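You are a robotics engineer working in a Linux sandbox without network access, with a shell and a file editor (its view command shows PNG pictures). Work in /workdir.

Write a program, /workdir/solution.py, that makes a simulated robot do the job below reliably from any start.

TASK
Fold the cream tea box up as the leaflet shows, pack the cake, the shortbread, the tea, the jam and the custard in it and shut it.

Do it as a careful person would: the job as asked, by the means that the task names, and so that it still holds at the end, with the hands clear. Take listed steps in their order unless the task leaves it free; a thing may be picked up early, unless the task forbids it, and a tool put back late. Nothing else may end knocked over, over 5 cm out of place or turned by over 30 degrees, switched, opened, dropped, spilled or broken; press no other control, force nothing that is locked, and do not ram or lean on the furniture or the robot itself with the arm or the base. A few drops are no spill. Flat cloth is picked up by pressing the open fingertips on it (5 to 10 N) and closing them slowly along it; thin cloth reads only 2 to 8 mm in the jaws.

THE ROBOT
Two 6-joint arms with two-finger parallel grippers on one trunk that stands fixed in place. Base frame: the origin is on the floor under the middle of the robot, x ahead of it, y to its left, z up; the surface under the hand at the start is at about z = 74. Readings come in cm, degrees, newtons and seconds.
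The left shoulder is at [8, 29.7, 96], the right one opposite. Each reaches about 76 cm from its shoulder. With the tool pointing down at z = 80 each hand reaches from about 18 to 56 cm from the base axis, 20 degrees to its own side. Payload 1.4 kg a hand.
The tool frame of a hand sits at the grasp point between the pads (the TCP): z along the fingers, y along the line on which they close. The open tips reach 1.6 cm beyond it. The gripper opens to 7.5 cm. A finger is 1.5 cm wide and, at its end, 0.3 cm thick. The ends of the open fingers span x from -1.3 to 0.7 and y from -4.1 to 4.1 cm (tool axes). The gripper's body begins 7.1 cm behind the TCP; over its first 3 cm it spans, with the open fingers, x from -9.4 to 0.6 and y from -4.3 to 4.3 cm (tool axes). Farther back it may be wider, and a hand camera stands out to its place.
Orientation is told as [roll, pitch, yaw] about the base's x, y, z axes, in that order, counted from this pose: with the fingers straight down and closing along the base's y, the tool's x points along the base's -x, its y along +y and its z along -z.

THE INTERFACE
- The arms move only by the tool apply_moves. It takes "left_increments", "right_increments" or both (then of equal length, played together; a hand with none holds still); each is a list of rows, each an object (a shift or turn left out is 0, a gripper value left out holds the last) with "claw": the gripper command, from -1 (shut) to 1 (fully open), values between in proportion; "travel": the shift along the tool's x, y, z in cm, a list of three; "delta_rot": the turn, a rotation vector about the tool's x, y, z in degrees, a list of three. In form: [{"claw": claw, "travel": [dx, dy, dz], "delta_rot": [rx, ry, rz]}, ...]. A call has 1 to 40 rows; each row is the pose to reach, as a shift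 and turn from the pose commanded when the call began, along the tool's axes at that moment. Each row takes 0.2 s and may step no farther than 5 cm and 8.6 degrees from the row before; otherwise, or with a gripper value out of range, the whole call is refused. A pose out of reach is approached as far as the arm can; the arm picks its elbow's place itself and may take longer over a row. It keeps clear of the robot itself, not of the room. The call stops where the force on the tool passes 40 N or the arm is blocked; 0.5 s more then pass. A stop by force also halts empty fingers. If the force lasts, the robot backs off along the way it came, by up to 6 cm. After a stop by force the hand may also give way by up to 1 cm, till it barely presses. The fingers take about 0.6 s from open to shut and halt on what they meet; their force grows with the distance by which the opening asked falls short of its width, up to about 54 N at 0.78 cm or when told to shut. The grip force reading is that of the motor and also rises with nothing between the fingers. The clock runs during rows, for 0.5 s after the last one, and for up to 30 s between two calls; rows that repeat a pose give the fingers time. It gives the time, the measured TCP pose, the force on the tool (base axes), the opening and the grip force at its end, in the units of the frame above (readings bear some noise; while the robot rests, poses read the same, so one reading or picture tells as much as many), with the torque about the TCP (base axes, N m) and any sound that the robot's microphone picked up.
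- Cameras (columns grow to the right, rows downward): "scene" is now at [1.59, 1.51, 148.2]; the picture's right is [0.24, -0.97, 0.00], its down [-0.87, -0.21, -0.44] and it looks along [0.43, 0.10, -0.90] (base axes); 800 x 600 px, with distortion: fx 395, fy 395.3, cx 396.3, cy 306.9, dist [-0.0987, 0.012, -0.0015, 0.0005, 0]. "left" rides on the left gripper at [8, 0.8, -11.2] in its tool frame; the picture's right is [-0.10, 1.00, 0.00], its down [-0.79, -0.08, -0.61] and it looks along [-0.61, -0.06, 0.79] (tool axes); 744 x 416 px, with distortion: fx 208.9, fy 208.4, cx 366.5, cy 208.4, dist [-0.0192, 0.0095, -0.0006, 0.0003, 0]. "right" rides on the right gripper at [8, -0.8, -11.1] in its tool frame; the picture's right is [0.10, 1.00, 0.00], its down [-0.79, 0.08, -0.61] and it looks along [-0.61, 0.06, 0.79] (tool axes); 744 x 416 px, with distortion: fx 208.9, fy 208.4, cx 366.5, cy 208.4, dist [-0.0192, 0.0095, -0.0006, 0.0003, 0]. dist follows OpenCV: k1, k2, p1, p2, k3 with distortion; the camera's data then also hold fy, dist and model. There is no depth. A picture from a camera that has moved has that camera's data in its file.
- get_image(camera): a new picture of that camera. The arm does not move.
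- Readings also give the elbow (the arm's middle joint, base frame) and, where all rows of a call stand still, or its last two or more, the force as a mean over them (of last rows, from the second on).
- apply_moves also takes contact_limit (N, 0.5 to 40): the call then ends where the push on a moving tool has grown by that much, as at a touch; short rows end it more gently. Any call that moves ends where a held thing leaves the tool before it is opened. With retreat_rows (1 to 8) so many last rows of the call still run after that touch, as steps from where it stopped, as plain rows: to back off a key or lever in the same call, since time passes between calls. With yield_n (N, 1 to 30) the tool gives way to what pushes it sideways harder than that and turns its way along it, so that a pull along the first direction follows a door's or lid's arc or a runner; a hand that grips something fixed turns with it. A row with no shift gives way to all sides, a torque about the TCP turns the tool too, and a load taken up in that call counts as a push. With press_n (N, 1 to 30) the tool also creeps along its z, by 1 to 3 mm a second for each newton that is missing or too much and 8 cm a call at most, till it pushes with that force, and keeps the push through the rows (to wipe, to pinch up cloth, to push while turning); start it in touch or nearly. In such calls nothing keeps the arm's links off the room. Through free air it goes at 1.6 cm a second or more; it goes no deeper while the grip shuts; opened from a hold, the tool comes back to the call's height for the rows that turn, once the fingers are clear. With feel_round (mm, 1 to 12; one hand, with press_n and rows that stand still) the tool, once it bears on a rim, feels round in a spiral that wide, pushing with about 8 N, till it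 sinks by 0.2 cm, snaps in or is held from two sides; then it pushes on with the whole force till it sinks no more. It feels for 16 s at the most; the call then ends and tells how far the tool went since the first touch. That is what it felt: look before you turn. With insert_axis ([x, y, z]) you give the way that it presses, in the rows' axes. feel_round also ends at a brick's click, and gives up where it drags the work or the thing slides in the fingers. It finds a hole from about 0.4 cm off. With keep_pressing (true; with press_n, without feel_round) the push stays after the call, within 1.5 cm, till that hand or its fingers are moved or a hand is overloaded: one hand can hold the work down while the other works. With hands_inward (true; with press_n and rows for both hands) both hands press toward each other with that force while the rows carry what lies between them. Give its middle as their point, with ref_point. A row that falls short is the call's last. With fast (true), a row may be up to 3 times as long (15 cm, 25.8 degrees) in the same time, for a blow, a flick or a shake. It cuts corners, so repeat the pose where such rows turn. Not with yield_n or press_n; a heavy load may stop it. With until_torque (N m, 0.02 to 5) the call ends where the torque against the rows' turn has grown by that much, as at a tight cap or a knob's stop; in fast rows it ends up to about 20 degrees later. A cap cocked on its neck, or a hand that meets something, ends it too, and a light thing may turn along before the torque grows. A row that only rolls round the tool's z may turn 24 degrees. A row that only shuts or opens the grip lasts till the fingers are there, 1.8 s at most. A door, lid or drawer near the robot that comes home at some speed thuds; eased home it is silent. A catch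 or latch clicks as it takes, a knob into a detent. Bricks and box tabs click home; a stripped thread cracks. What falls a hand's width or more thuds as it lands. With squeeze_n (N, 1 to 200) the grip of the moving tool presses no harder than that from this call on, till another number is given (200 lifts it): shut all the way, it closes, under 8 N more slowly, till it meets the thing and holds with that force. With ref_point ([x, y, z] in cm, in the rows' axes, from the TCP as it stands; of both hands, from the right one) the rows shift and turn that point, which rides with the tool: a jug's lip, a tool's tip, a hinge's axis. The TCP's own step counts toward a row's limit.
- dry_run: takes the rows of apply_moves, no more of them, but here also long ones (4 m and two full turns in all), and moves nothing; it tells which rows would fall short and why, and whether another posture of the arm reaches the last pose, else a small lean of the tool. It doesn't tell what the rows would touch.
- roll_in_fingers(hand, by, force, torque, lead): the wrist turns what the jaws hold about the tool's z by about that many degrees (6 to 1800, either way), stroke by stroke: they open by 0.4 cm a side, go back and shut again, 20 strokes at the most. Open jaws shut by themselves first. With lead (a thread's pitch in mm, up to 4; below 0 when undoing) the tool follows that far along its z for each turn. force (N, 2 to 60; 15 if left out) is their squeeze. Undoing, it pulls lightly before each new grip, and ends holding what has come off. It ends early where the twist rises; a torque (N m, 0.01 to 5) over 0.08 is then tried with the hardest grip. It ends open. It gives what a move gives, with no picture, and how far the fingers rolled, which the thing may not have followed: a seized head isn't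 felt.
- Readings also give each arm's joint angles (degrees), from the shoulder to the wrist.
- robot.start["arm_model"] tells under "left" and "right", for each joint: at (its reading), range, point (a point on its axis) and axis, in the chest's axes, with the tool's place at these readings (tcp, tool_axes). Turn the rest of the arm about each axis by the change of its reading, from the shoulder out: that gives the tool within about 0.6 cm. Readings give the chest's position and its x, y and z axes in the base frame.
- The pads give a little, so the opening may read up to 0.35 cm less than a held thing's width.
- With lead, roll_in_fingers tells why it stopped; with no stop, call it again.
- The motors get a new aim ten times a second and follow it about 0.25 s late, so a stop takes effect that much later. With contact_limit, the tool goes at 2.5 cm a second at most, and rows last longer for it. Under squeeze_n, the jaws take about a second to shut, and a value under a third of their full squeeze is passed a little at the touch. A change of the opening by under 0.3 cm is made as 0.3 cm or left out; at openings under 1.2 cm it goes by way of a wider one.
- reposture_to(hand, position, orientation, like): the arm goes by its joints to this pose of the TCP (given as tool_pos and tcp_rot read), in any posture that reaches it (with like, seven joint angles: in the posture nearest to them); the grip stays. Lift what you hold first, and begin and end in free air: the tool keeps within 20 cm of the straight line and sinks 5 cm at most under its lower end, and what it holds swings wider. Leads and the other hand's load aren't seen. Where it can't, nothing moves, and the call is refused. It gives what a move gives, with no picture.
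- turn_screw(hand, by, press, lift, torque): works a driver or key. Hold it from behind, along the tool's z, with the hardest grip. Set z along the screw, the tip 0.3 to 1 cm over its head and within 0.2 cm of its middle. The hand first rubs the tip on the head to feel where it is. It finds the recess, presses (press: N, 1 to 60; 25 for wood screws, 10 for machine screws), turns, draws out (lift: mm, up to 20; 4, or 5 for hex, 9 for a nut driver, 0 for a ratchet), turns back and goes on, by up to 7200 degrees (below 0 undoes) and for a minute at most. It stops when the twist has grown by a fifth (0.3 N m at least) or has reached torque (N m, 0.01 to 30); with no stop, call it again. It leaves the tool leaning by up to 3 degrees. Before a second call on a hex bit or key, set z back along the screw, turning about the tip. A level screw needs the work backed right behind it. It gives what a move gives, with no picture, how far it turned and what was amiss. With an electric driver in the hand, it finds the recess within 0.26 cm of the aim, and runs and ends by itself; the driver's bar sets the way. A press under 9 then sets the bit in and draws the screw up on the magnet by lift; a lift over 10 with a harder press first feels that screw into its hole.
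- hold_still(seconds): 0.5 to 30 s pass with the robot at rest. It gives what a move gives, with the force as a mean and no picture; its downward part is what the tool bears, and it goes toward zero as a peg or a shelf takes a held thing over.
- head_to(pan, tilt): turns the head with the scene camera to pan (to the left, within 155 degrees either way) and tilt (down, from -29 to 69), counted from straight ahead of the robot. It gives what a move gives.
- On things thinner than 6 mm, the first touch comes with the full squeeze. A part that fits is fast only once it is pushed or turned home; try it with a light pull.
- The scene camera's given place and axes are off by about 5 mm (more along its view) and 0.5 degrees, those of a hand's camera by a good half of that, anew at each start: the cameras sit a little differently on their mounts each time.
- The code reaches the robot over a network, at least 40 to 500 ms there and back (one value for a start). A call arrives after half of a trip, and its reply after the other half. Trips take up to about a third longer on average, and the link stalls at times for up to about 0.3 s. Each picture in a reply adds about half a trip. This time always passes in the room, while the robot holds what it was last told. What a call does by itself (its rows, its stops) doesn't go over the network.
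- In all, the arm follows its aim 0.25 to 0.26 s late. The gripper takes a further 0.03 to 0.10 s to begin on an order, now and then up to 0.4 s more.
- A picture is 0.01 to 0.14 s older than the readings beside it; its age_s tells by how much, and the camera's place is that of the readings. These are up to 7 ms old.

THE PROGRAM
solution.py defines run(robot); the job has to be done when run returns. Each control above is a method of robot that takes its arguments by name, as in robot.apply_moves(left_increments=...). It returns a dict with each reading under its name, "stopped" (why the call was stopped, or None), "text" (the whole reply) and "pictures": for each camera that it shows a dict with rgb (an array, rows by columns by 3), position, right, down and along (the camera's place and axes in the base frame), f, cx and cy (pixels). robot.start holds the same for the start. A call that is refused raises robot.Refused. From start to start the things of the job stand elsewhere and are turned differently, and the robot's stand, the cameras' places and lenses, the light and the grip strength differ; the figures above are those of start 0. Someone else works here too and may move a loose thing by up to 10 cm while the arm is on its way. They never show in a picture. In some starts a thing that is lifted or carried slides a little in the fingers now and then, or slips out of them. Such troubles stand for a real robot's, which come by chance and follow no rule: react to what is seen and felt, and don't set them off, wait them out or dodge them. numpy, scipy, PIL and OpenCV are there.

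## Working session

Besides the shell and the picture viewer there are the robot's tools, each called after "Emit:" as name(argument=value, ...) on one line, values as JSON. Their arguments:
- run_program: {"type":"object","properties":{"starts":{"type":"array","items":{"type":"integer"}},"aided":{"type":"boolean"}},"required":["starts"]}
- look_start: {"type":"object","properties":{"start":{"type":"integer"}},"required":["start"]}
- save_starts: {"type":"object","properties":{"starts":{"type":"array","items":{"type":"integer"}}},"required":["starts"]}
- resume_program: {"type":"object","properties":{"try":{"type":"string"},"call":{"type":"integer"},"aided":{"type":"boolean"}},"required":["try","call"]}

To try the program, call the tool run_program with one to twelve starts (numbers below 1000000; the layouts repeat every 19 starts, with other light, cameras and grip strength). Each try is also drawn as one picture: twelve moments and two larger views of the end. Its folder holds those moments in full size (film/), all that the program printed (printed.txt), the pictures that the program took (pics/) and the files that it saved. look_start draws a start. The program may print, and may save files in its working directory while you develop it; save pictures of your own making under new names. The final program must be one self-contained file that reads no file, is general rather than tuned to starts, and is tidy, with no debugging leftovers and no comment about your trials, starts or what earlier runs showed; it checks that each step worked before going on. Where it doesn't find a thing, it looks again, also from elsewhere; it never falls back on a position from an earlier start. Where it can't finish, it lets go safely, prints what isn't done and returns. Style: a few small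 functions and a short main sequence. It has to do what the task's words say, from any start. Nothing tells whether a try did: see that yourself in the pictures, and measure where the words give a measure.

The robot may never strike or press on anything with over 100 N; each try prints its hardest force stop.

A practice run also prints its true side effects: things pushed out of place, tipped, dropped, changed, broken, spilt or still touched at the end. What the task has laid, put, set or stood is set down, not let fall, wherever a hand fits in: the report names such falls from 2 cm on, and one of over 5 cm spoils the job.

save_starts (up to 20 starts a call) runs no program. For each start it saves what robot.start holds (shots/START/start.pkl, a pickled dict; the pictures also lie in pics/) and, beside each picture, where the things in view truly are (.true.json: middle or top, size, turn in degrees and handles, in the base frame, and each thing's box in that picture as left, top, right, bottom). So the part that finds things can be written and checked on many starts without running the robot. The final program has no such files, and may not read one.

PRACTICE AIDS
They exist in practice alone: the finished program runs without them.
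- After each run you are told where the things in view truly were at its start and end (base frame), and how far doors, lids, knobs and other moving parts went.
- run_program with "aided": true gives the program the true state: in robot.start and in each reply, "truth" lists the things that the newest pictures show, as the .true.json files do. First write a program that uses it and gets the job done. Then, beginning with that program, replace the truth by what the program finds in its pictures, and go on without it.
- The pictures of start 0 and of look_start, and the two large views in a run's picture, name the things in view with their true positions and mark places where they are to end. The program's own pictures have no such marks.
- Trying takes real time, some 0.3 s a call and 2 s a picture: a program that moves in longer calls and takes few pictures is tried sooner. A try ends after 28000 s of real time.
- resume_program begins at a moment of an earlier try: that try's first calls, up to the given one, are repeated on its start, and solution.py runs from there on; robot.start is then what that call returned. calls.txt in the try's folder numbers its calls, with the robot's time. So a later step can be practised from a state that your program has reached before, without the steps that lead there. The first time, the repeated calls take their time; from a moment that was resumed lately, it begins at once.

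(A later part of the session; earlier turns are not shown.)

```bash
cd /workdir; cat src/d_prep.py
```

```text
# ---------------------------------------------------------------- looking and getting ready

PARK = {'left': Way(np.array([25, 45, 98]), frame(DOWN, -X_AXIS)),
        'right': Way(np.array([22, -48, 98]), frame(DOWN, -X_AXIS))}
FINGERS_GIVE = 0.45
CLOSE_IN, FARTHER_OUT = 36.5, 39
FOLDING_Y, PACKING_Y = -11, -1


def park(rig, *hands):
    for hand in hands:
        rig.go(hand, PARK[hand.side]._replace(opening=hand.opening), 18)


def leaning(hand, point, camera=None, opening=0):
    """A waypoint with the fingers as nearly upright as the arm's reach allows, and the camera toward a given side."""
    return hand.leaned(Way(point, frame(DOWN, -hand.outward(point) if camera is None else camera), opening))


def let_go(rig):
    """Opens any pinch and lifts both hands off the work. A hand that is held up tries again after the other."""
    hands = list(rig.hands)
    for hand in itertools.islice(hands, 5):
        try:
            hand.opening = float(hand.reading('opening'))
            way = hand.aimed()._replace(opening=min(hand.opening + 1.5, OPEN))
            rig.move(hand, [way, hand.raised(way, 12)], 1.5, squeeze_n=200)
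        except (Stopped, rig.robot.Refused) as why:
            print(f'The {hand.side} hand was held up on its way out: {why}')
            hand.restart()
            hands.append(hand)


def attempt(rig, task, act):
    """What an action returns. If it is stopped, the hands let go."""
    try:
        return act()
    except Stopped as why:
        print(f'Stopped while trying to {task}: {why}')
        let_go(rig)


def persist(rig, task, act, check, tries=5):
    """Acts until a check finds the task done."""
    for _ in range(tries):
        attempt(rig, task, act)
        if attempt(rig, task, check):
            return
    raise GiveUp(f'could not {task}')


def find_box(rig, names=(), guesses=()):
    """Seeks the box all over the table with the head camera, turning the head if need be."""
    belief = rig.belief
    park(rig, *rig.hands)
    for pan, tilt in ((3, 62), (-15, 62), (3, 50), (20, 62)):
        rig.note(rig.robot.head_to(pan=pan, tilt=tilt))
        camera = rig.picture('scene')
        pose, match = find_blank(camera, belief.x[Belief.ANGLES])
        if match > 0.3:
            belief.relocate(pose)
            if belief.bears_out([camera], names, guesses):
                return
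    raise GiveUp('could not find the box')


def look(rig, hand, names=(), guesses=()):
    """Measures the box anew with the head's and a hand's camera. The named creases may have moved far."""
    belief = rig.belief
    belief.loosen(Belief.POSE, [0.5, 0.5, 0.025])
    belief.loosen(Belief.ANGLES, np.where(np.abs(belief.x[Belief.ANGLES]) > 0.1, 0.025, 0.01) * belief.loose)
    if not belief.bears_out([rig.picture('scene'), rig.picture(hand.side)], names, guesses):
        find_box(rig, names, guesses)


def calibrate(rig, hand, views):
    """Learns an arm's errors from pictures of the flat blank. A view is an offset from the box and a heading."""
    def take(offset, heading):
        point = rig.spot(0, 0) + offset
        rig.go(hand, leaning(hand, point, spin(Z_AXIS, heading) @ -hand.outward(point), OPEN), offset[2])
        cameras.append(rig.picture(hand.side))
        rig.belief.fit(cameras[-1:])

    cameras = []
    for view in views:
        attempt(rig, 'look at the blank', lambda: take(view[:3], view[3]))
    if len(cameras) > 1:
        rig.belief.fit_fingertips(cameras)


def press(rig, hand, way, newtons, height=9):
    """Sets the fingertips on the card and leaves them pressing."""
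    rig.reach(hand, way.shifted(1.2 * Z_AXIS), height)
    rig.move(hand, [way.pressing(push) for push in np.linspace(0, newtons, 7)], 0.35, 2)


def rolled(rig, point, roll):
    """A waypoint for shut fingers, with the hand rolled about the box's X by so many degrees."""
    x = rig.belief.box()[1][:, 0]
    return Way(point, spin(x, roll) @ frame(DOWN, -x))


def hold(rig, hand, x, y, roll, newtons=20):
    """Pins the card to the table, unless the hand is doing that there already."""
    point = rig.spot(x, y, CARD)
    if not hand.torque.any() or np.linalg.norm((hand.where() - point)[:2]) > 1:
        other, side = (rig.right, -1) if hand is rig.left else (rig.left, 1)
        if side * (other.where() - point) @ rig.belief.box()[1][:, 1] < 19:
            rig.go(other, leaning(other, rig.spot(0, y + 24 * side, 12), -X_AXIS, other.opening), 12)
        press(rig, hand, rolled(rig, point, roll), newtons)


def feel(rig, hand, x, y):
    """Learns how high the fingertips truly are by touching the flat blank."""
    def touch():
        press(rig, hand, leaning(hand, rig.spot(x, y, CARD)), 10, 5)
        miss = rig.belief.fit_touch(hand.side, TABLE + CARD - 0.12)
        rig.rise(hand, 5)
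        return miss < 0.4

    for _ in range(4):
        if attempt(rig, 'feel the blank', touch):
            break


def drag_box(rig, goal):
    """Slides the card under both hands' fingertips to a place, and squares it up on the way."""
    def tips():
        return np.array([complex(*hand.where()[:2]) for hand in rig.hands])

    centre, yaw, goal = complex(*rig.belief.x[:2]), rig.belief.x[2], complex(*goal)
    grips = (tips() - centre) * np.exp(-1j * yaw)
    for _ in range(9):
        now, plans = centre + grips * np.exp(1j * yaw), {}
        distance = np.abs(goal + grips - now).max()
        if distance < 0.5:
            break
        share = min(1, 5 / distance)
        steps = centre + share * (goal - centre) + grips * np.exp(1j * yaw * (1 - share)) - now
        headings = steps / np.maximum(np.abs(steps), 0.5)
        for hand, step, heading, roll in zip(rig.hands, steps, headings, (-20, 20)):
            loaded = hand.aimed()._replace(force=np.array([5 * heading.real, 5 * heading.imag, -11]))
            way = rolled(rig, loaded.point + [step.real, step.imag, 0], roll)._replace(force=loaded.force)
            plans[hand] = hand.rows([loaded]) + hand.rows([way], abs(step) / 5.5 + 0.001)
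        rig.play(plans)
        reached = tips() - FINGERS_GIVE * headings
        yaw = np.angle(np.diff(reached) / np.diff(grips))[0]
        centre = (reached - grips * np.exp(1j * yaw)).mean()
        rig.belief.x[Belief.POSE] = centre.real, centre.imag, yaw
    rig.play({hand: hand.rows([hand.aimed()._replace(point=hand.where()).pressing(11)]) for hand in rig.hands})


def slide_box(rig, goal, lead):
    """Brings the box to a place, square to the robot, with the left hand at Y = lead."""
    def there():
        return (np.abs(rig.belief.x[Belief.POSE] - [*goal, 0]) < [0.9, 1.5, 0.06]).all()

    def act():
        for hand, y, roll in zip(rig.hands, (lead, lead - 21), (-20, 20)):
            hold(rig, hand, np.clip(35 - rig.spot(0, y)[0], -5, 5), y, roll, 11)
        rig.belief.loosen(Belief.POSE, [0.7, 0.7, 0.04])
        if np.linalg.norm(rig.belief.x[:2] - goal) < 4:
            drag_box(rig, np.add(goal, [0, -4]))  # card that only turns slips under the fingers
        drag_box(rig, goal)
        for hand in rig.hands:
            rig.rise(hand, 9)

    def check():
        park(rig, rig.left)
        look(rig, rig.right)
        return there()

    if not there():
        persist(rig, 'slide the box into place', act, check, 8)


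# ---------------------------------------------------------------- moving treats

GRASP_HEIGHT, FINGER_ROOM = 0.45, 0.35
CLEAR_OF_BOX, CLEAR_OF_CHEST, UPRIGHT_REACH = 18.5, 26.5, 46
CHEST_RIM, CHEST_MARGIN = (13.6, 83.9 - TABLE), 2.5
INSIDE_WALLS = (9.35, 7.4)


def locate(rig, treat, camera=None):
    """Finds a treat with the head camera, else with the left hand's from above several places. False if it can't."""
    def from_above(place):
        rig.go(hand, leaning(hand, np.r_[place, TABLE + 18], None, OPEN), 18)
        return find_treat(rig.picture(hand.side), treat)

    hand = rig.left
    if camera is None:
        park(rig, hand)
    pose = find_treat(camera or rig.picture('scene'), treat)
    places = [(30, 28), (44, 28), (44, 12), (30, 12), (36, -2), (45, -1), (56, 6), (57, 22)]
    for place in places:
        if pose is None:
            pose = attempt(rig, f'look for the {treat.name}', lambda: from_above(place))
    if pose is not None:
        rig.treats[treat] = pose
    return pose is not None


def seek(rig, treat, camera=None):
    if not locate(rig, treat, camera):
        raise GiveUp(f'could not find the {treat.name}')


def inset(rig, points):
    """How far points lie inside the box's walls, seen from above."""
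    origin, axes = rig.belief.box()
    return (INSIDE_WALLS - np.abs((points[..., :2] - origin[:2]) @ axes[:2, :2])).min(-1)


def is_boxed(rig, treat):
    return rig.belief.angle('front') > 45 and inset(rig, rig.treats[treat]) > 0


def foot(rig, treat):
    """The middle of a treat's underside."""
    return np.r_[rig.treats[treat][:2], TABLE + CARD * (inset(rig, rig.treats[treat]) > 0)]


@functools.cache
def hand_points(opening):
    return np.vstack([part + k * (np.roll(part, shift, 0) - part)
                      for part in hand_shape(opening) for shift in (1, 2, 4) for k in (0, 0.33, 0.67)])


def hand_at(way):
    """Points all over the hand at a waypoint, with their heights counted from the table."""
    return hand_points(way.opening) @ way.axes.T + way.tcp() - TABLE * Z_AXIS


def chest_room(way):
    """How far the hand, coming down to a waypoint, stays from the robot's chest."""
    return np.hypot(*np.maximum(hand_at(way)[:, ::2] - CHEST_RIM, 0).T).min() - CHEST_MARGIN


def nearest_treat(rig, way, but):
    """How near the hand at a waypoint comes to any treat but one, and to which."""
    def distance(treat):
        pose = rig.treats[treat]
        local = np.abs((points - [*pose[:2], 0]) @ turn(Z_AXIS * pose[2]))
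        return np.linalg.norm(np.maximum(local - np.multiply(treat.size, [0.5, 0.5, 1]), 0), axis=1).min()

    points = hand_at(way)
    return min((distance(treat), treat) for treat in rig.treats if treat != but)


def crowding(rig, way, treat):
    """How much room the hand lacks, coming down to a treat: to the chest, the table, the box and the other treats."""
    points, apart = hand_at(way), nearest_treat(rig, way, treat)[0]
    room = [chest_room(way), points[hand_points(way.opening)[:, 2] < 0, 2].min() - 0.5, apart]
    if rig.belief.angle('front') > 45:
        insets = inset(rig, points[points[:, 2] < 6])
        room.append(insets.min() if is_boxed(rig, treat) else -1 - insets.max())
    return max(0, 1.5 - min(room)) + 2 * (apart < FINGER_ROOM)


def straddles(rig, hand, treat, any_way):
    """Waypoints at which the fingers are on both sides of a treat, each with a measure of its awkwardness."""
    point = foot(rig, treat) + GRASP_HEIGHT * Z_AXIS
    out = hand.outward(point)
    step, rolls = (15, [0]) if treat.is_round() else (90 if any_way else 180, range(-21, 22, 3))
    for heading in range(0, 360, step):
        along, across = (turn(Z_AXIS * rig.treats[treat][2]) @ spin(Z_AXIS, heading)).T[:2]
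        width = treat.size[heading % 180 == 0]
        if along @ out > -0.35 and width < 6.8:
            for pitch, roll in np.radians(list(itertools.product(range(-24, 55, 3), rolls))):
                axes = frame(DOWN + np.tan(pitch) * along + np.tan(roll) * across, -along)
                lean = abs(pitch) + 2.2 * abs(roll)
                tips = point + 0.75 * (lean * Z_AXIS + pitch * along)
                for opening in {OPEN, min(OPEN, width + 1.3)}:
                    yield lean + 0.45 / (opening - width) - 0.1 * along @ out, Way(tips, axes, opening)


def grasp(rig, hand, treat, any_way=False):
    """The least awkward and least crowded waypoint for closing on a treat, or None if all are out of reach."""
    best = np.inf, None
    for cost, way in sorted(straddles(rig, hand, treat, any_way), key=lambda choice: choice[0]):
        if cost < best[0]:
            cost += crowding(rig, way, treat)
            if cost < best[0] and hand.solve(way.shifted(1.5 * hand.outward(way.point))) is not None:
                best = cost, way
    return best[1]


def nudge(rig, hand, treat):
    """Pushes a far treat's end, so that it turns lengthwise to the arm."""
    pose = rig.treats[treat]
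    middle = np.r_[pose[:2], TABLE + 0.9]
    out = hand.outward(middle)
    along, across = (axis * np.sign(axis @ out) for axis in turn(Z_AXIS * pose[2]).T[:2])
    end = middle + along * (treat.size[0] / 2 - 1.2) - across * treat.size[1] / 2
    way = leaning(hand, end + 2.5 * across, np.cross(Z_AXIS, out))
    rig.reach(hand, way.shifted(3 * Z_AXIS - 4.5 * across))
    rig.trace(hand, [way.shifted(-k * across) for k in (4.5, 3, 1.5, 0, 2)], 1)


def close_look(rig, hand, treat, any_way):
    """Looks at a treat and its neighbours from just above it. Returns the waypoint for closing on it."""
    way = grasp(rig, hand, treat, any_way)
    if way:
        height = 6 if is_boxed(rig, treat) else 3.8 + 12 * (1 + way.axes[2, 2])
        rig.reach(hand, way._replace(opening=OPEN).shifted(height * Z_AXIS), 8)
        camera, expected = rig.picture(hand.side), rig.treats[treat]
        seen = {other: find_treat(camera, other, pose) for other, pose in rig.treats.items()
                if np.linalg.norm((pose - expected)[:2]) < 8}
        if seen[treat] is None and not is_boxed(rig, treat):
            raise Stopped(f'the {treat.name} is not where it was seen')
        rig.treats.update((other, pose) for other, pose in seen.items() if pose is not None)
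        way = grasp(rig, hand, treat, any_way)
    if not way:
        nudge(rig, hand, treat)
        raise Stopped(f'the {treat.name} had to be turned first')
    return way


def pick(rig, hand, treat, any_way):
    """Closes on a treat, after moving a neighbour that is in the way. Returns that waypoint, for the treat's foot."""
    way = close_look(rig, hand, treat, any_way)
    apart, neighbour = nearest_treat(rig, way, treat)
    if apart < FINGER_ROOM and not any_way and not is_boxed(rig, neighbour):
        set_aside(rig, neighbour, any_way=True)
        way = close_look(rig, hand, treat, any_way)
    rig.reach(hand, way.shifted((5.5 if is_boxed(rig, treat) else 3.5) * Z_AXIS), 0)
    rig.trace(hand, [way.shifted(k * Z_AXIS) for k in (1.5, 0)], 1)
    if (hand.where() - way.point)[2] > 0.9:
        raise Stopped(f'a finger is held up beside the {treat.name}')
    hand.opening = 0
    rig.move(hand, [way._replace(opening=0)], rest=8, squeeze_n=treat.squeeze)
    along, miss = unit(way.axes[:, 0] * [1, 1, 0]), foot(rig, treat) - hand.where()
    return Way(foot(rig, treat), way.axes, 0, TIP + way.axes.T @ (along * (along @ miss) + Z_AXIS * miss[2]))


def put(rig, hand, way, height, gate=None):
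    """Carries what the fingers hold at a height, straight on from a gate if one is given, and sets it down."""
    def held():
        if hand.reading('gripper_force') < 1:
            rig.wait(3)
        if hand.reading('opening') < 1.2:
            raise Lost('the fingers are empty')

    def above(point, z):
        return way._replace(point=np.r_[point[:2], z])

    held()
    rig.move(hand, [hand.raised(hand.aimed(way.on), height)])
    held()
    rig.reach(hand, above(way.point if gate is None else gate, TABLE + height), height)
    if gate is not None:
        held()
        rig.move(hand, [above(way.point, TABLE + height)])
    for over in (3.2, 1.8, 0.7, -0.1):
        held()
        rig.trace(hand, [way.shifted(over * Z_AXIS)])
        if (hand.where(way.on) - way.point)[2] > over + 1.2:
            raise Stopped('something is in the way underneath')
    held()
    hand.opening = float(hand.reading('opening'))
    way = way._replace(opening=hand.opening + 0.9)
    rig.move(hand, [way], rest=3)
    rig.move(hand, [way.shifted(3 * Z_AXIS), hand.raised(way, height + 1)], 1.5, squeeze_n=200)


def move_treat(rig, treat, route, height, any_way=False):
    """Takes a treat to the waypoint and by the gate that `route` gives for its grasp. If stopped, takes it back."""
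    start = pick(rig, rig.left, treat, any_way)
    goal, gate = route(start)
    try:
        put(rig, rig.left, goal, height, gate)
    except Stopped as why:
        if not isinstance(why, Lost):
            put(rig, rig.left, start, height + 1)
        raise
    swing = rotvec_of(goal.axes @ start.axes.T)[2]
    rig.treats[treat] = np.r_[goal.point[:2], rig.treats[treat][2] + swing]
    return True


def turned_to(way, point, camera):
    """A waypoint moved to a point and swung round, so that the camera is toward a given side."""
    return way._replace(point=point, axes=frame(DOWN, camera) @ frame(DOWN, way.axes[:, 0]).T @ way.axes)


def table_room(camera):
    """For each cell of a 1 cm grid, how far it lies inside the table's edge."""
    wood = table_map(camera, likeness(camera, *WOOD_COLOUR), 1, 0) > 0.5
    wood = cv2.morphologyEx(wood.astype(np.uint8), cv2.MORPH_OPEN, np.ones((3, 3)))
    table = max(cv2.findContours(wood, cv2.RETR_EXTERNAL, cv2.CHAIN_APPROX_SIMPLE)[0], key=cv2.contourArea)
    return cv2.distanceTransform(cv2.fillConvexPoly(0 * wood, cv2.convexHull(table), 1), cv2.DIST_L2, 5)


def is_handy(rig, places, margin=0):
    """Whether treats at these places are clear of the work on the box, and in reach of the upright left hand."""
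    clear = (places[..., :2] - margin > (CLEAR_OF_CHEST, CLEAR_OF_BOX)).all(-1)
    return clear & (rig.left.distance(places) < UPRIGHT_REACH - margin)


def set_aside(rig, treat, any_way=False):
    """Moves a treat to a handy place on the table, well apart from the others. A leaning hand needs a far one."""
    def route(way):
        hand, places = rig.left, table_grid(1, 0)
        places = places[(rig.table > 4.5) & is_handy(rig, places, 1.5)]
        others = np.array([pose[:2] for other, pose in rig.treats.items() if other != treat])
        apart = np.linalg.norm(places[:, None, :2] - others, axis=2).min(1)
        merit = 20 * np.minimum(apart, 9) + places[:, 0] * np.sign(way.axes[2, 2] + 0.95) - np.abs(places[:, 1] - 30)
        for place in places[np.argsort(-merit)]:
            goal = turned_to(way, place, -hand.outward(place))
            if chest_room(goal) > 1.5 and all(hand.solve(goal.shifted(k * Z_AXIS)) is not None for k in (0, 5)):
                return goal, None
        return way, None

    move_treat(rig, treat, route, 3.8, any_way)


def clear_the_way(rig, treats=TREATS):
    """Finds treats, and sets aside those that are in the way of the work or too far off to be packed."""
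    def is_fine(treat):
        return is_handy(rig, rig.treats[treat]) or is_boxed(rig, treat)

    park(rig, rig.left)
    camera = rig.picture('scene')
    rig.table = table_room(camera)
    for treat in treats:
        seek(rig, treat, camera)
    for treat in sorted(treats, key=lambda treat: rig.left.distance(rig.treats[treat])):
        if not is_fine(treat):
            persist(rig, f'set the {treat.name} aside', lambda: set_aside(rig, treat),
                    lambda: seek(rig, treat) or is_fine(treat), 6)


def get_ready(rig):
    """Finds the blank, learns the arms' errors, makes room and slides the blank to where both hands reach it."""
    find_box(rig)
    calibrate(rig, rig.right, [(0, -6, 12, 0), (0, -10, 6, 60), (0, -12, 6, -60), (0, 0, 5, 0)])
    park(rig, rig.right)
    calibrate(rig, rig.left, [(0, 18, 12, 0), (-2, 16, 6, 60), (0, 14, 6, -50)])
    clear_the_way(rig)
    slide_box(rig, (CLOSE_IN, FOLDING_Y), 11)
    calibrate(rig, rig.right, [(6, -4, 4, 0), (-3, 4, 4, 70), (2, -14, 5, 70), (-3, -22, 5, -70)])
    for x, y in ((0, -20), (0, -3)):
        feel(rig, rig.right, x, y)
    park(rig, rig.right)
    calibrate(rig, rig.left, [(5, 12, 5, -70), (-4, 8, 5, 70), (-4, 4, 4, 0)])
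    feel(rig, rig.left, 0, 11)
    look(rig, rig.left)
```

```bash
cd /workdir; cat src/c_move.py; cat src/f_pack.py src/g_main.py
```

```text
# ---------------------------------------------------------------- motion

class Way(NamedTuple):
    """A waypoint: the tool's point `on` is to be at `point`, and to push with `force` there."""
    point: np.ndarray
    axes: np.ndarray
    opening: float = 0
    on: np.ndarray = TIP
    force: np.ndarray = np.zeros(3)

    def tcp(self):
        return self.point - self.axes @ self.on

    def shifted(self, shift):
        return self._replace(point=self.point + shift)

    def pressing(self, newtons):
        return self._replace(force=-newtons * Z_AXIS)


class Hand:
    """Turns waypoints into rows, allowing for the joints' errors, friction and softness."""
    STIFFNESS = np.array([8000, 8000, 8000, 1800, 1600, 1600])
    FRICTION = np.radians([0.28, 1.05, 0.75, 0.7, 0.65, 0.62])

    def __init__(self, belief, side):
        self.belief, self.side, self.chain = belief, side, belief.chains[side]
        self.opening, self.sag, self.trim = OPEN, np.zeros(6), np.zeros(6)
        self.restart()

    def restart(self):
        """Plans on from the measured pose."""
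        self.lose_track()
        self.aim = self.command = self.belief.joints[self.side]
        self.drag, self.torque = np.zeros(6), np.zeros(6)
        self.commit()

    def commit(self):
        """Notes that all that was planned has been played."""
        self.played = self.aim, self.command, self.drag, self.torque, self.opening

    def out_of_reach(self, way):
        """Drops what was planned and not played, and returns the exception that says why."""
        self.aim, self.command, self.drag, self.torque, self.opening = self.played
        return Stopped(f'the {self.side} hand cannot reach {way.point.round()}')

    def lose_track(self):
        """The robot counts the next rows from about the measured pose."""
        self.sent, self.lost = (self.reading('tool_pos'), tool_axes(self.reading('tcp_rot')), self.opening), True

    def bridge(self, row):
        """Rows from the pose last sent to another row."""
        (pos, rot, _), (end, axes, opening) = self.sent, row
        swing = rotvec_of(rot.T @ axes)
        count = int(max(np.linalg.norm(end - pos) / 2, np.linalg.norm(swing) / 0.1)) + 1
        return [(pos + k * (end - pos), rot @ turn(swing * k), opening) for k in np.arange(1, count + 1) / count]

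    def reading(self, name):
        return np.array(self.belief.readings[f'{self.side}_{name}'])

    def where(self, on=TIP):
        tcp, tool = self.belief.arm(self.side)[:2]
        return tcp + tool @ on

    def outward(self, point):
        return unit((point - self.chain.points[0]) * [1, 1, 0])

    def distance(self, places):
        """How far places are from the shoulder, seen from above."""
        return np.linalg.norm(places[..., :2] - self.chain.points[0, :2], axis=-1)

    def aimed(self, on=TIP):
        """The waypoint at which the hand is meant to be now."""
        tcp, tool = self.chain.forward(self.aim + self.belief.joint_error(self.side))[:2]
        return Way(tcp + tool @ on, tool, self.opening, on)

    def solve(self, way, near=None):
        """The joint readings for a waypoint, or None where it is out of reach."""
        error = self.belief.joint_error(self.side)
        seed = self.chain.guess(way.tcp(), way.axes) if near is None else near + error
        q, miss = self.chain.inverse(way.tcp(), way.axes, seed, error)
        return q - error if miss < 0.3 else None

    def leaned(self, way):
        """A waypoint with the fingers leaning away from the shoulder by as much as the arm's reach demands."""
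        out = self.outward(way.point)
        for lean in np.arange(0, 56, 2):
            leaning = way._replace(axes=spin(np.cross(DOWN, out), lean) @ way.axes)
            if self.solve(leaning.shifted(1.5 * out)) is not None:
                return leaning
        raise self.out_of_reach(way)

    def step(self, q, torque, opening, pace):
        """Rows that take the arm to the joint readings q, loaded with a torque."""
        self.drag = np.clip(self.drag + (q - self.aim) / 0.003, -1, 1)
        command = q + self.sag + self.trim + self.drag * self.FRICTION + torque / self.STIFFNESS
        command = np.clip(command, self.chain.low, self.chain.high)
        for count in itertools.count(1):
            shares = np.linspace(0, 1, count + 1)
            poses = [self.chain.forward(self.command + k * (command - self.command))[:2] for k in shares]
            if all(np.linalg.norm(b[0] - a[0]) < pace and np.trace(a[1].T @ b[1]) > 1 + 2 * np.cos(0.14)
                   for a, b in zip(poses, poses[1:])):
                break
        rows = [(*pose, self.opening + k * (opening - self.opening)) for pose, k in zip(poses[1:], shares[1:])]
        self.aim, self.command, self.torque, self.opening = q, command, torque, opening
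        return rows

    def rows(self, ways, pace=2.5):
        """Rows along straight lines through waypoints, each of about `pace` cm at the most."""
        rows = []
        for way in map(self.leaned, ways):
            now, torque = self.aimed(), self.torque
            start, swing = now.tcp() + now.axes @ way.on, rotvec_of(now.axes.T @ way.axes)
            count = int(max(np.linalg.norm(way.point - start) / pace, np.linalg.norm(swing) / 0.1,
                            abs(way.opening - now.opening) / 1.5)) + 1
            for k in np.arange(1, count + 1) / count:
                between = way._replace(point=start + k * (way.point - start), axes=now.axes @ turn(swing * k))
                q = self.solve(between, self.aim)
                if q is None:
                    raise self.out_of_reach(way)
                joints, axes = self.chain.forward(q + self.belief.joint_error(self.side))[2:]
                load = (np.cross(between.point - joints, way.force) * axes).sum(1)
                rows += self.step(q, torque + k * (load - torque), now.opening + k * (way.opening - now.opening), 4.5)
        return rows

    def raised(self, way, height):
        """A waypoint lifted to a height over the table, and drawn in as far as the reach demands."""
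        high = way.pressing(0).shifted(Z_AXIS * max(0, TABLE + height - way.point[2]))
        for pull in range(20):
            if self.solve(high.shifted((1.5 - pull) * self.outward(way.point))) is not None:
                return high.shifted(-pull * self.outward(way.point))
        raise self.out_of_reach(way)

    def travel(self, way, height):
        """Rows that rise to a height, swing across and come down to a waypoint."""
        self.trim, way = np.zeros(6), self.leaned(way)
        rows = self.rows([self.raised(self.aimed(way.on), height)], 3.5)
        return rows + self.step(self.solve(self.raised(way, height)), np.zeros(6), way.opening, 4.5) + self.rows([way])

    def correct(self):
        """Lets the next rows take out what the hand is off its aim."""
        joints = self.belief.joints[self.side]
        error = self.aim - joints
        self.trim = np.clip(self.trim + error * np.where(error * self.drag > 0, 0.9, 0.4), -0.03, 0.03)
        self.aim = joints

    def increments(self, rows):
        pos, rot, _ = self.sent
        return [{'claw': float(np.clip(2 * opening / OPEN - 1, -1, 1)), 'travel': (rot.T @ (p - pos)).tolist(),
                 'delta_rot': np.degrees(rotvec_of(rot.T @ r)).tolist()} for p, r, opening in rows]


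class Rig:
    """The robot with both hands and all that is known of the scene."""

    def __init__(self, robot):
        self.robot, self.belief = robot, Belief(robot.start)
        self.left, self.right = self.hands = Hand(self.belief, 'left'), Hand(self.belief, 'right')
        self.clicks, self.treats, self.table = 0, {}, None

    def listen(self, reply):
        self.clicks += sum(heard.count('click') for heard in re.findall('heard: .*', reply['text']))
        return reply

    def note(self, reply):
        self.belief.note(reply)
        return self.listen(reply)

    def play(self, plans, **options):
        """Plays each hand's rows together, and goes on where the robot stops because something left a pinch."""
        while any(plans.values()):
            length = min(40, max(map(len, plans.values())))
            part = {hand: (rows + (rows or [hand.sent])[-1:] * length)[:length] for hand, rows in plans.items()}
            reply = self.note(self.robot.apply_moves(
                **{hand.side + '_increments': hand.increments(rows) for hand, rows in part.items()}, **options))
            slip = re.search(r'row (\d+).*left the tool', reply['text'])
            if 'out of reach' in reply['text'] or reply['stopped'] and not slip:
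                for hand in self.hands:
                    hand.restart()
                raise Stopped(reply['stopped'] or 'out of reach')
            done = int(slip[1]) if slip else length
            for hand, rows in part.items():
                hand.sent, plans[hand] = rows[done - 1], plans[hand][done:]
            for hand in self.hands if slip else ():
                row = hand.sent
                hand.lose_track()
                plans[hand] = hand.bridge(row) + plans.get(hand, [])
        for hand in plans:
            hand.commit()

    def move(self, hand, ways, pace=2.5, rest=0, **options):
        rows = hand.rows(ways, pace)
        self.play({hand: rows + rows[-1:] * rest}, **options)

    def resync(self, hand):
        """Gives a hand in free air a pose outright, so that its rows count from a pose that is known."""
        position, orientation = hand.reading('tool_pos') + 0.5 * Z_AXIS, hand.reading('tcp_rot')
        self.note(self.robot.reposture_to(hand=hand.side, position=position.tolist(), orientation=orientation.tolist()))
        hand.restart()
        hand.sent, hand.lost = (position, tool_axes(orientation), hand.opening), False
        hand.command = hand.chain.inverse(*hand.sent[:2], hand.command, 0)[0]
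        hand.commit()

    def rise(self, hand, height):
        self.move(hand, [hand.aimed(), hand.raised(hand.aimed(), height)])

    def go(self, hand, way, height=9):
        """Travels through free air, and learns there how far the joints sag."""
        if hand.lost:
            self.rise(hand, height)
            self.resync(hand)
        self.play({hand: hand.travel(way, height)})
        hand.sag += 0.25 * np.clip(hand.aim - self.belief.joints[hand.side], -0.02, 0.02)

    def settle(self, hand, way, within=0.25):
        """Brings the hand to a waypoint nearby, correcting until it is there."""
        for _ in range(4):
            if np.linalg.norm(way.point - hand.where(way.on)) < within:
                break
            hand.correct()
            self.move(hand, [way], 1)

    def reach(self, hand, way, height=9):
        self.go(hand, way, height)
        self.settle(hand, way)

    def trace(self, hand, ways, each=2, pace=1.5, **options):
        """Follows waypoints closely, correcting after every few."""
        for first in range(0, len(ways), each):
            hand.correct()
            self.move(hand, ways[first:first + each], pace, **options)

    def wait(self, seconds):
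        for left in np.arange(seconds, 0.4, -30):
            self.note(self.robot.hold_still(seconds=float(min(left, 30))))

    def picture(self, name):
        return self.belief.view(name, self.listen(self.robot.get_image(camera=name))['pictures'][name])

    def spot(self, x, y, z=0):
        """A point given in the box's frame."""
        origin, axes = self.belief.box()
        return origin + axes @ [x, y, z]


# ---------------------------------------------------------------- packing and shutting

OVER_THE_WALL = 6.5


def pack_treat(rig, treat):
    """Sets a treat down on its berth, and again if it slipped or is seen off it. At the last, in the box will do."""
    def route(way):
        gate = None if is_boxed(rig, treat) else rig.spot(treat.berth[0], 12.5)
        return turned_to(way, rig.spot(*treat.berth, CARD), -rig.belief.box()[1][:, 0]), gate

    def act():
        inspect(rig, rig.left, 4)
        return move_treat(rig, treat, route, OVER_THE_WALL)

    for tries in range(9):
        clear_the_way(rig, TREATS[TREATS.index(treat):])
        set_down = attempt(rig, f'pack the {treat.name}', act)
        if locate(rig, treat) or set_down:
            off = np.linalg.norm((rig.treats[treat] - rig.spot(*treat.berth))[:2])
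            if set_down and off < 1.3 or tries > 2 and is_boxed(rig, treat):
                return
    raise GiveUp(f'could not pack the {treat.name}')


def pack(rig):
    park(rig, rig.right)
    for treat in TREATS:
        pack_treat(rig, treat)
    attempt(rig, 'look at the box', lambda: inspect(rig, rig.left, 4))


def swing_lid(rig, hand, helper):
    """Scoops the lid up and over till its wings catch behind the ears. The other hand keeps the box from sliding."""
    front, back = Crease(rig, 'front'), Crease(rig, 'back')

    def way(wall, lid, off=0.3):
        roll = np.interp(wall + lid, (40, 100, 160), (-0.9, -0.7, -0.65))
        return back.way(lid_point(wall, lid, np.interp(wall + lid, (40, 100), (12, 7.5)), off), 0, 0, roll)

    rig.go(helper, front.way((2.5, 3.5), 0, 0, -0.7), 9)
    rig.settle(helper, front.way((0.6, 3.5), 0, 0, -0.7))
    rig.go(hand, back.way((23.5, 1.2), 0, 0, -0.9), 16)
    rig.move(hand, [back.way((18.5, 1.2), 0, 0, -0.9), way(15, 0, 3), way(30, 3, 2.5), way(45, 5, 1.2),
                    way(60, 8), way(75, 11), way(88, 15)])
    rig.trace(hand, [way(89, 30), way(89, 45)])
    rig.trace(hand, [way(89, 56), way(89, 64), way(89, 68, 0.1)], 1)


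def tuck_flap(rig, hand, helper):
    """Cups the lid's corner, bends the flap in behind the front wall and presses the lid home."""
    front, back = Crease(rig, 'front'), Crease(rig, 'back')

    def cup(lid, flap, off=0, newtons=0):
        corner = lid_point(89, lid, 15.3, -CARD / 2) * [-1, 1] - [16.3, 0]
        top = corner + polar(-2, 91 - lid) + polar(CARD / 2 + off, 181 - lid)
        face = corner + polar(2.7, 91 - lid - flap) + polar(CARD / 2 + off, 181 - lid - flap)
        return front.span(top, face, (-newtons, 0))

    rig.move(hand, [front.way((5, 4), 0, 0, -0.7), front.way((6, 12), 2, 0, -0.5), cup(64, 55, 2)])
    rig.settle(hand, cup(68, 55, 1.5))
    rig.trace(hand, [cup(69, 55)], 1, 1)
    behind = [back.way(place, 0, 0, -0.5) for place in ((2.5, 7), (1.5, 4))]
    rig.move(helper, [helper.aimed().shifted(1.5 * Z_AXIS), *behind])
    rig.settle(helper, behind[-1])
    rig.trace(helper, [back.way((-0.3, 4.2), 0, 0, -0.5, (-2, 0))], 1, 1)
    rig.trace(hand, [cup(*angles, newtons=2) for angles in
                     ((68, 75), (68, 95), (68, 108), (68, 118), (75, 116), (81, 112))], 1, 1)
    rig.trace(hand, [front.span(top, face, (0, -2)) for top, face in
                     (((-3.8, 7.0), (-1.4, 5.5)), ((-3.9, 6.2), (-0.7, 5.5)), ((-3.9, 5.7), (1.0, 5.5)),
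                      ((-3.5, 5.0), (1.4, 4.3)))], 1, 1)
    rig.rise(hand, 12)
    rig.move(helper, [back.way((3, 8), 0, 0, -0.5)])


LID_SHAPES = [(back, lid) for back in range(20, 91, 10) for lid in range(0, 91, 10)] + [(88, 75), (88, 86)]


def shut(rig):
    """The leaflet's steps 6 to 8: back wall up, wings and flap in, lid shut."""
    def slope():
        return sum(map(rig.belief.angle, LID))

    def act():
        if slope() < 168:
            swing_lid(rig, rig.right, rig.left)
            tuck_flap(rig, rig.left, rig.right)
        else:
            press(rig, rig.left, leaning(rig.left, rig.spot(0, 5.8, 5.6), -X_AXIS), 8, 12)

    def check():
        park(rig, rig.right)
        rig.belief.expect('flap', 88, 5)
        inspect(rig, rig.left, 17, LID, LID_SHAPES)
        camera = rig.picture('scene')
        return slope() > 177.5 and all(find_treat(camera, treat) is None for treat in TREATS[:3])

    persist(rig, 'shut the lid', act, check)


# ---------------------------------------------------------------- the job

def run(robot):
    rig = Rig(robot)
    steps = [get_ready, fold_tray, crease_lid, pack, shut]
    try:
        while steps:
            steps[0](rig)
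            steps.pop(0)
        park(rig, *rig.hands)
        print('The box is folded, packed and shut.')
    except (GiveUp, Stopped, robot.Refused) as why:
        let_go(rig)
        print(f'Gave up: {why}. Not done:', ', '.join(step.__name__.replace('_', ' ') for step in steps))
```

```bash
cd /workdir; cat p.sh; cat t30.py; cat t19.py; grep -n "class Treat" -A22 src/*.py | head -60; ls runs | tail -12
```

```text
#!/bin/bash
# p.sh RUN_DIR from to [grep -v pattern]
awk -v a=$2 -v b=$3 '($1>=a && $1<=b) || (($1=="look"||$1=="!!") && $2>=a && $2<=b)' /workdir/runs/$1/moves.log | grep -v -E "${4:-hold\+|inspect\+}" | cut -c1-175
"""grip readings while carrying"""
import sys,glob,re
for d in sorted(sum([glob.glob(f'runs/{int(r):03d}_start*') for r in sys.argv[1:]],[])):
    L=open(d+'/moves.log').read().split('\n'); out=[]
    for i,l in enumerate(L):
        if re.match(r'\d+ pick\+12',l):
            seq=[l]+[m for m in L[i+1:i+9] if ' put+1' in m]
            g=[re.search(r' w (\S+) (\S+)',m) for m in seq if not m.startswith(' !!')]
            name=re.search(r'\| .*?(cak|sho|tea|jam|cus)',' '.join(seq[1:2]))
            out.append(f"{name[1] if name else '?'}{float(g[0][2]):.0f}>{min(float(x[2]) for x in g):.0f}"+('!' if any('left the tool' in m for m in seq) else ''))
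    print(d[5:],*out)
from m import *
import json,m
rig=thaw(open('runs/076_start12/mark_05.pkl','rb').read())[0]
for n in range(19):
    d=json.load(open(f'truth/{n}.json')); rig.treats={t:np.array([*d[t.name][:2],np.radians(d[t.name][2]+90*(t.name=='tea'))]) for t in TREATS}
    o=[]
    for t in TREATS:
        p=rig.treats[t];t0=time.time();w=grasp(rig,rig.left,t)
        if w is None: o.append(f'{t.name[:3]} NUDGE {time.time()-t0:.1f}s'); continue
        lean=np.degrees(np.arccos(-w.axes[2,2]));c=crowding(rig,w,t)
        if lean>1 or c>0 or w.opening<OPEN: o.append(f'{t.name[:3]} l{lean:.0f} c{c:.1f} o{w.opening:.1f} {time.time()-t0:.1f}s')
    print(n,' | '.join(o))
src/b_see.py:423:class Treat(NamedTuple):
src/b_see.py-424-    """A treat's size, the squeeze it bears, its place in the box, and the bounds of its colour `against_wood`."""
src/b_see.py-425-    name: str
src/b_see.py-426-    size: tuple
src/b_see.py-427-    squeeze: float
src/b_see.py-428-    berth: tuple
src/b_see.py-429-    low: tuple
src/b_see.py-430-    high: tuple
src/b_see.py-431-    lid_only: bool = False
src/b_see.py-432-
src/b_see.py-433-    def is_round(self):
src/b_see.py-434-        return self.size[0] == self.size[1]
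src/b_see.py-435-
src/b_see.py-436-    def rim(self):
src/b_see.py-437-        """Points round the footprint and their outward normals, as complex numbers."""
src/b_see.py-438-        if self.is_round():
src/b_see.py-439-            normals = np.exp(2j * np.pi * np.arange(28) / 28)
src/b_see.py-440-            return normals * self.size[0] / 2, normals
src/b_see.py-441-        normals, shares = np.repeat([1, 1j, -1, -1j], 7), np.tile(np.linspace(-0.8, 0.8, 7), 4)
src/b_see.py-442-        square = normals * (1 + 1j * shares) / 2
src/b_see.py-443-        return square.real * self.size[0] + 1j * square.imag * self.size[1], normals
src/b_see.py-444-
src/b_see.py-445-
082_start62
082_start63
083_start54
083_start57
083_start58
083_start59
083_start60
083_start61
083_start64
083_start65
083_start68
083_start75
```

```bash
cd /workdir; sed -n 445,509p src/b_see.py; python3 t30.py 79 82 83; grep -n "crack" -B14 -A4 runs/083_start68/moves.log | cut -c1-190 | head -60
```

```text
TREATS = [Treat('cake', (7.0, 4.0, 2.4), 3.5, (3.7, -3.3), (0.05, -0.22, -2), (2, 2, 0.6)),
          Treat('shortbread', (6.6, 3.6, 2.0), 6, (-4.0, -3.3), (-0.45, 0.2, -0.7), (0.03, 4, 3)),
          Treat('tea', (4.2, 5.0, 1.8), 6, (-5.4, 2.5), (-4, -0.6, -1.5), (-0.58, 2, 3)),
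          Treat('jam', (3.8, 3.8, 2.0), 6, (-0.65, 2.7), (-0.06, -4, -3), (3, -0.33, 1)),
          Treat('custard', (4.6, 4.6, 2.4), 6, (4.35, 2.5), (-0.55, -0.8, 0.4), (-0.1, -0.15, 3), True)]


def against_wood(camera):
    """Each pixel's log(red / green), log(green / blue) and log(green), less those of the table's wood."""
    red, green, blue = np.moveaxis(np.log(camera.smooth), -1, 0)
    colour, tint = np.stack([red - green, green - blue, green], -1), red - blue
    brown = np.percentile(tint[camera.free > 0.5], 88)
    return colour - np.median(colour[(np.abs(tint - brown) < 0.15) & (camera.free > 0.5)], 0)


def likeness(camera, low, high):
    """For each pixel, from 0 to 1, whether its colour lies within bounds."""
    colour = against_wood(camera)
    return np.clip(np.minimum(colour - low, high - colour).min(-1) / 0.06 + 0.5, 0, 1).astype(np.float32)


def outline_match(camera, image, treat, poses, width):
    """For each pose, how much more of a treat's colour lies just inside its outline than just outside."""
    points, normals = (part * np.exp(1j * poses[:, 2:]) for part in treat.rim())
    points = points + poses[:, :1] + 1j * poses[:, 1:2]
    far_side = ((points - complex(*camera.eye[:2])) / normals).real > 0
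    height = TABLE + treat.size[2] * (far_side | treat.lid_only)
    inside, outside = (camera.project(np.stack([p.real, p.imag, height], -1))
                       for p in (points - width * normals, points + width * normals))
    seen = camera.sample(camera.free, inside) * camera.sample(camera.free, outside)
    return ((camera.sample(image, inside) - camera.sample(image, outside)) * seen).mean(1)


def fit_treat(camera, image, treat, pose):
    """How well a treat matches near a place and turn (up to 1), and the best place and turn there."""
    steps = np.linspace(-1, 1, 11)
    for reach, swing in ((2.4, 0.7), (0.6, 0.2), (0.2, 0.06)):
        poses = pose + block(steps * reach, steps * reach, [0] if treat.is_round() else steps * swing)
        pose = poses[sum(outline_match(camera, image, treat, poses, width) for width in (0.15, 0.5, 0.8)).argmax()]
    return max(outline_match(camera, image, treat, pose[None], width)[0] for width in (0.4, 0.7, 1.1)), pose


def likely_places(camera, image, treat):
    """The middles of the patches of a treat's colour that are most nearly of its size."""
    cell, radii = 0.5, np.abs(treat.rim()[0])
    plan, places = table_map(camera, image * camera.free, cell, treat.size[2]), table_grid(cell, 0)[..., :2]
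    distance = np.hypot(*np.mgrid[-12:13, -12:13]) * cell
    disc, ring = distance < radii.min(), np.abs(distance - radii.max() - 1) < 0.6
    blobs = cv2.filter2D(plan, -1, disc / disc.sum() - ring / ring.sum()) - (np.abs(places[..., 0] - 47) > 33)
    for _ in range(4):
        place = places[np.unravel_index(blobs.argmax(), blobs.shape)]
        blobs[np.linalg.norm(places - place, axis=-1) < 4] = -9
        yield place


def find_treat(camera, treat, near=None):
    """A treat's place and turn, anywhere or near a place, or None if the picture doesn't show it clearly."""
    lettering = int(np.clip(0.3 * camera.lens[0, 0] / (camera.eye[2] - TABLE), 1, 3)) * 2 + 1
    image = cv2.morphologyEx(likeness(camera, treat.low, treat.high), cv2.MORPH_CLOSE, np.ones((lettering,) * 2))
    fits = [fit_treat(camera, image, treat, np.r_[place[:2], yaw])
            for place in (likely_places(camera, image, treat) if near is None else [near])
            for yaw in (0, np.pi / 2)[treat.is_round():]]
    match, pose = max(fits, key=lambda fit: fit[0])
    return pose if match > (0.88 if treat.lid_only and near is None else 0.55) else None
079_start11 jam7>6 cak7>6 tea7>7 cus6>6 sho8>7 cak4>3 sho7>6 tea6>6 jam7>6 cus4>4
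079_start18 cus9>8 tea7>7 cak3>2 cak2>2 sho6>6 tea7>7 jam7>7 cus8>8
079_start19 cus7>7 sho7>7 cak6>6 sho6>6 tea7>7 jam6>6 cus7>6
079_start23 cak3>3 tea6>6 jam6>5 cak6>5 sho3>3 tea7>6 jam5>4 cus4>4
079_start39 tea10>9 jam5>5 cus6>6 cak5>5 cak7>6 sho6>6 tea7>6 jam5>5 cus5>3
079_start40 sho7>7 cus8>8 jam4>3 tea7>6 cak3>2 sho6>6 tea7>7 jam6>5 cus8>8
079_start41 jam10>9 tea6>6 cak6>6 cus7>7 cak3>3 sho8>7 tea7>6 jam5>4 cus7>6
079_start43 sho4>4 jam4>4 cak6>6 ?21>21
079_start45 tea7>7 jam5>4 sho7>7 cak6>6 sho4>4 tea8>7 jam5>5 cus9>8
079_start46 cus8>7 tea7>6 cak2>2 cak6>6 sho6>6 tea7>6 jam6>6 cus7>7
082_start47 cak6>6 sho6>6 jam6>6 cak3>2 sho7>6 tea6>6 jam7>6 cus7>7
082_start48 cus8>7 jam6>6 tea7>6 cak6>6 sho5>5 cak6>6 sho3>3 tea7>6 jam8>8 cus8>8
082_start50 jam5>5 sho8>7 cus7>7 cak6>6 sho6>5 tea7>6 jam7>6 cus7>6
082_start51 cak6>0 cak5>5 sho7>6 cak3>2 ?7>0! sho5>5 tea7>7 jam6>6 cus8>7
082_start52 tea7>6 cak2>2 cak3>3 sho5>5 tea7>6 jam4>3 cus6>6
082_start53 sho4>4 tea8>8 jam5>5 cak3>3 sho7>7 tea7>7 jam7>7 cus8>7
082_start54 tea7>7 sho8>8 cak3>3
082_start55 jam5>5 cus4>4 tea7>7 cak2>2 cak8>6 sho9>9 tea7>7 jam5>5 cus7>6
082_start62 tea6>6 sho7>7 jam8>8 cak6>6 cus9>9 cus9>8 cak7>6 sho7>7 tea7>6 jam5>5 cus5>4
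082_start63 jam6>0! jam9>6 cus5>5 sho8>6 cak7>6 cak3>2 sho6>6 tea8>7 jam6>6 cus7>7
083_start54 ?5>5
083_start57 cus8>8 sho4>4 cak4>2 sho5>5 tea7>6 jam5>5 cus7>6
083_start58 tea6>6 jam7>6 cus6>6 cak7>6 cak3>2 sho7>6 tea7>6 jam4>4 cus9>8
083_start59 sho7>7 cus10>9 jam8>7 tea9>9 cak3>2 sho4>4 tea9>9 jam6>6 cus8>6
083_start60 jam4>4 tea7>6 cak3>3 cus9>8 cak3>2 sho7>6 tea6>6 jam6>6 cus7>7
083_start61 cak2>2 tea10>9 jam4>4 cak5>5 sho4>4 tea7>6 jam5>4 cus7>7
083_start64 tea7>7 jam5>5 sho7>7 cak3>2 cak5>5 sho7>7 tea7>7 jam5>5 cus4>4
083_start65 cus8>7 tea8>8 cak6>6 cak7>7 sho7>6 tea7>6 jam6>3 cus7>6
083_start68 jam6>6 ?4>4! cak6>6 tea5>4 cus7>7 sho8>7 cak5>4 sho7>7 tea7>7 jam7>7 cus8>7
083_start75 cus5>4! tea7>7 cak2>2 cak4>3 sho6>5 tea8>7 jam8>7 cus5>4
21-47 close_look+5 l aim [-14.8 30.7 4.3] tips [-13.9 34.4 4.1] [-16.2 27.2 4.1] F [3. -1. -2.] w 7.51 0.1 |
22-48 close_look+5 l aim [-14.8 30.7 4.3] tips [-13.8 34.4 4.3] [-16.2 27.3 4.3] F [-3. 1. -2.] w 7.51 0.0 |
23-51 pick+8 l aim [-15.1 31.1 1.9] tips [-13.7 34.8 2.4] [-16.1 27.6 2.4] F [-0. -1. 1.] w 7.51 0.1 |
24-52 pick+8 l aim [-15.1 31.1 0.4] tips [-13.9 34.7 0.4] [-16.3 27.6 0.4] F [1. -1. 2.] w 7.51 0.2 |
25-53 pick+12 l aim [-15.1 31.1 0.4] tips [-14.4 32.9 0.3] [-15.6 29.2 0.3] F [-4. 1. 4.] w 3.96 3.5 |
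26- !! 54 put+12 stopped in row 2 (left hand): the held thing left the tool
27-55 put+12 l aim [-15.1 31.1 4.1] tips [-15.1 31.1 4.3] F [1. -0. -1.] w 0.0 21.9 |
28->> Stopped while trying to set the cake aside: the fingers are empty
29-56 let_go+7 l aim [-15.1 31.1 12.] tips [-14.8 31.8 11.7] [-15.2 30.4 11.7] F [0. 0. -2.] w 1.52 0.0 |
30-57 let_go+7 r aim [-11.6 -25.1 24.] tips [-13.1 -21.2 24.1] [-11. -28.4 23.9] F [0. -0. -1.] w 7.51 0.1 |
31-58 park+2 l aim [-15.1 31.1 18.] tips [-14.5 31.7 17.7] [-14.9 30.3 17.7] F [-0. -0. -3.] w 1.52 0.3 |
32-63 close_look+5 l aim [-14.6 30.8 4.3] tips [-13.5 34.4 4.3] [-15.6 27.2 4.3] F [-1. 1. 1.] w 7.51 0.1 |
33-66 pick+8 l aim [-14.9 31.2 1.9] tips [-13.7 34.8 2.2] [-16.1 27.6 2.2] F [-0. 0. 1.] w 7.51 0.0 |
34-67 pick+8 l aim [-14.9 31.2 0.4] tips [-13.8 34.8 0.5] [-16.2 27.7 0.6] F [-1. -0. 2.] w 7.51 0.0 |
35: !! 68 pick+12 heard: crack
36-68 pick+12 l aim [-14.9 31.2 0.4] tips [-14.5 33. 0.2] [-15.6 29.6 0.2] F [0. -0. 3.] w 3.55 6.5 |
37-69 put+12 l aim [-14.9 31.2 4.] tips [-13.9 32.7 4.1] [-15. 29.4 4.1] F [-0. 1. -2.] w 3.55 6.1 | cak [35.9 6.3 79.] tilt1
38-71 put+14 l aim [-17.5 54.6 4.] tips [-18. 56.2 4.2] [-17. 52.8 4.2] F [4. 1. -2.] w 3.55 6.9 | cak [39.7 30. 79.1] tilt1
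39-72 put+20 l aim [-17.5 54.6 3.4] tips [-18. 56.2 3.7] [-17. 52.8 3.7] F [-2. 0. 1.] w 3.55 6.2 | cak [39.9 30. 78.7] tilt1
```

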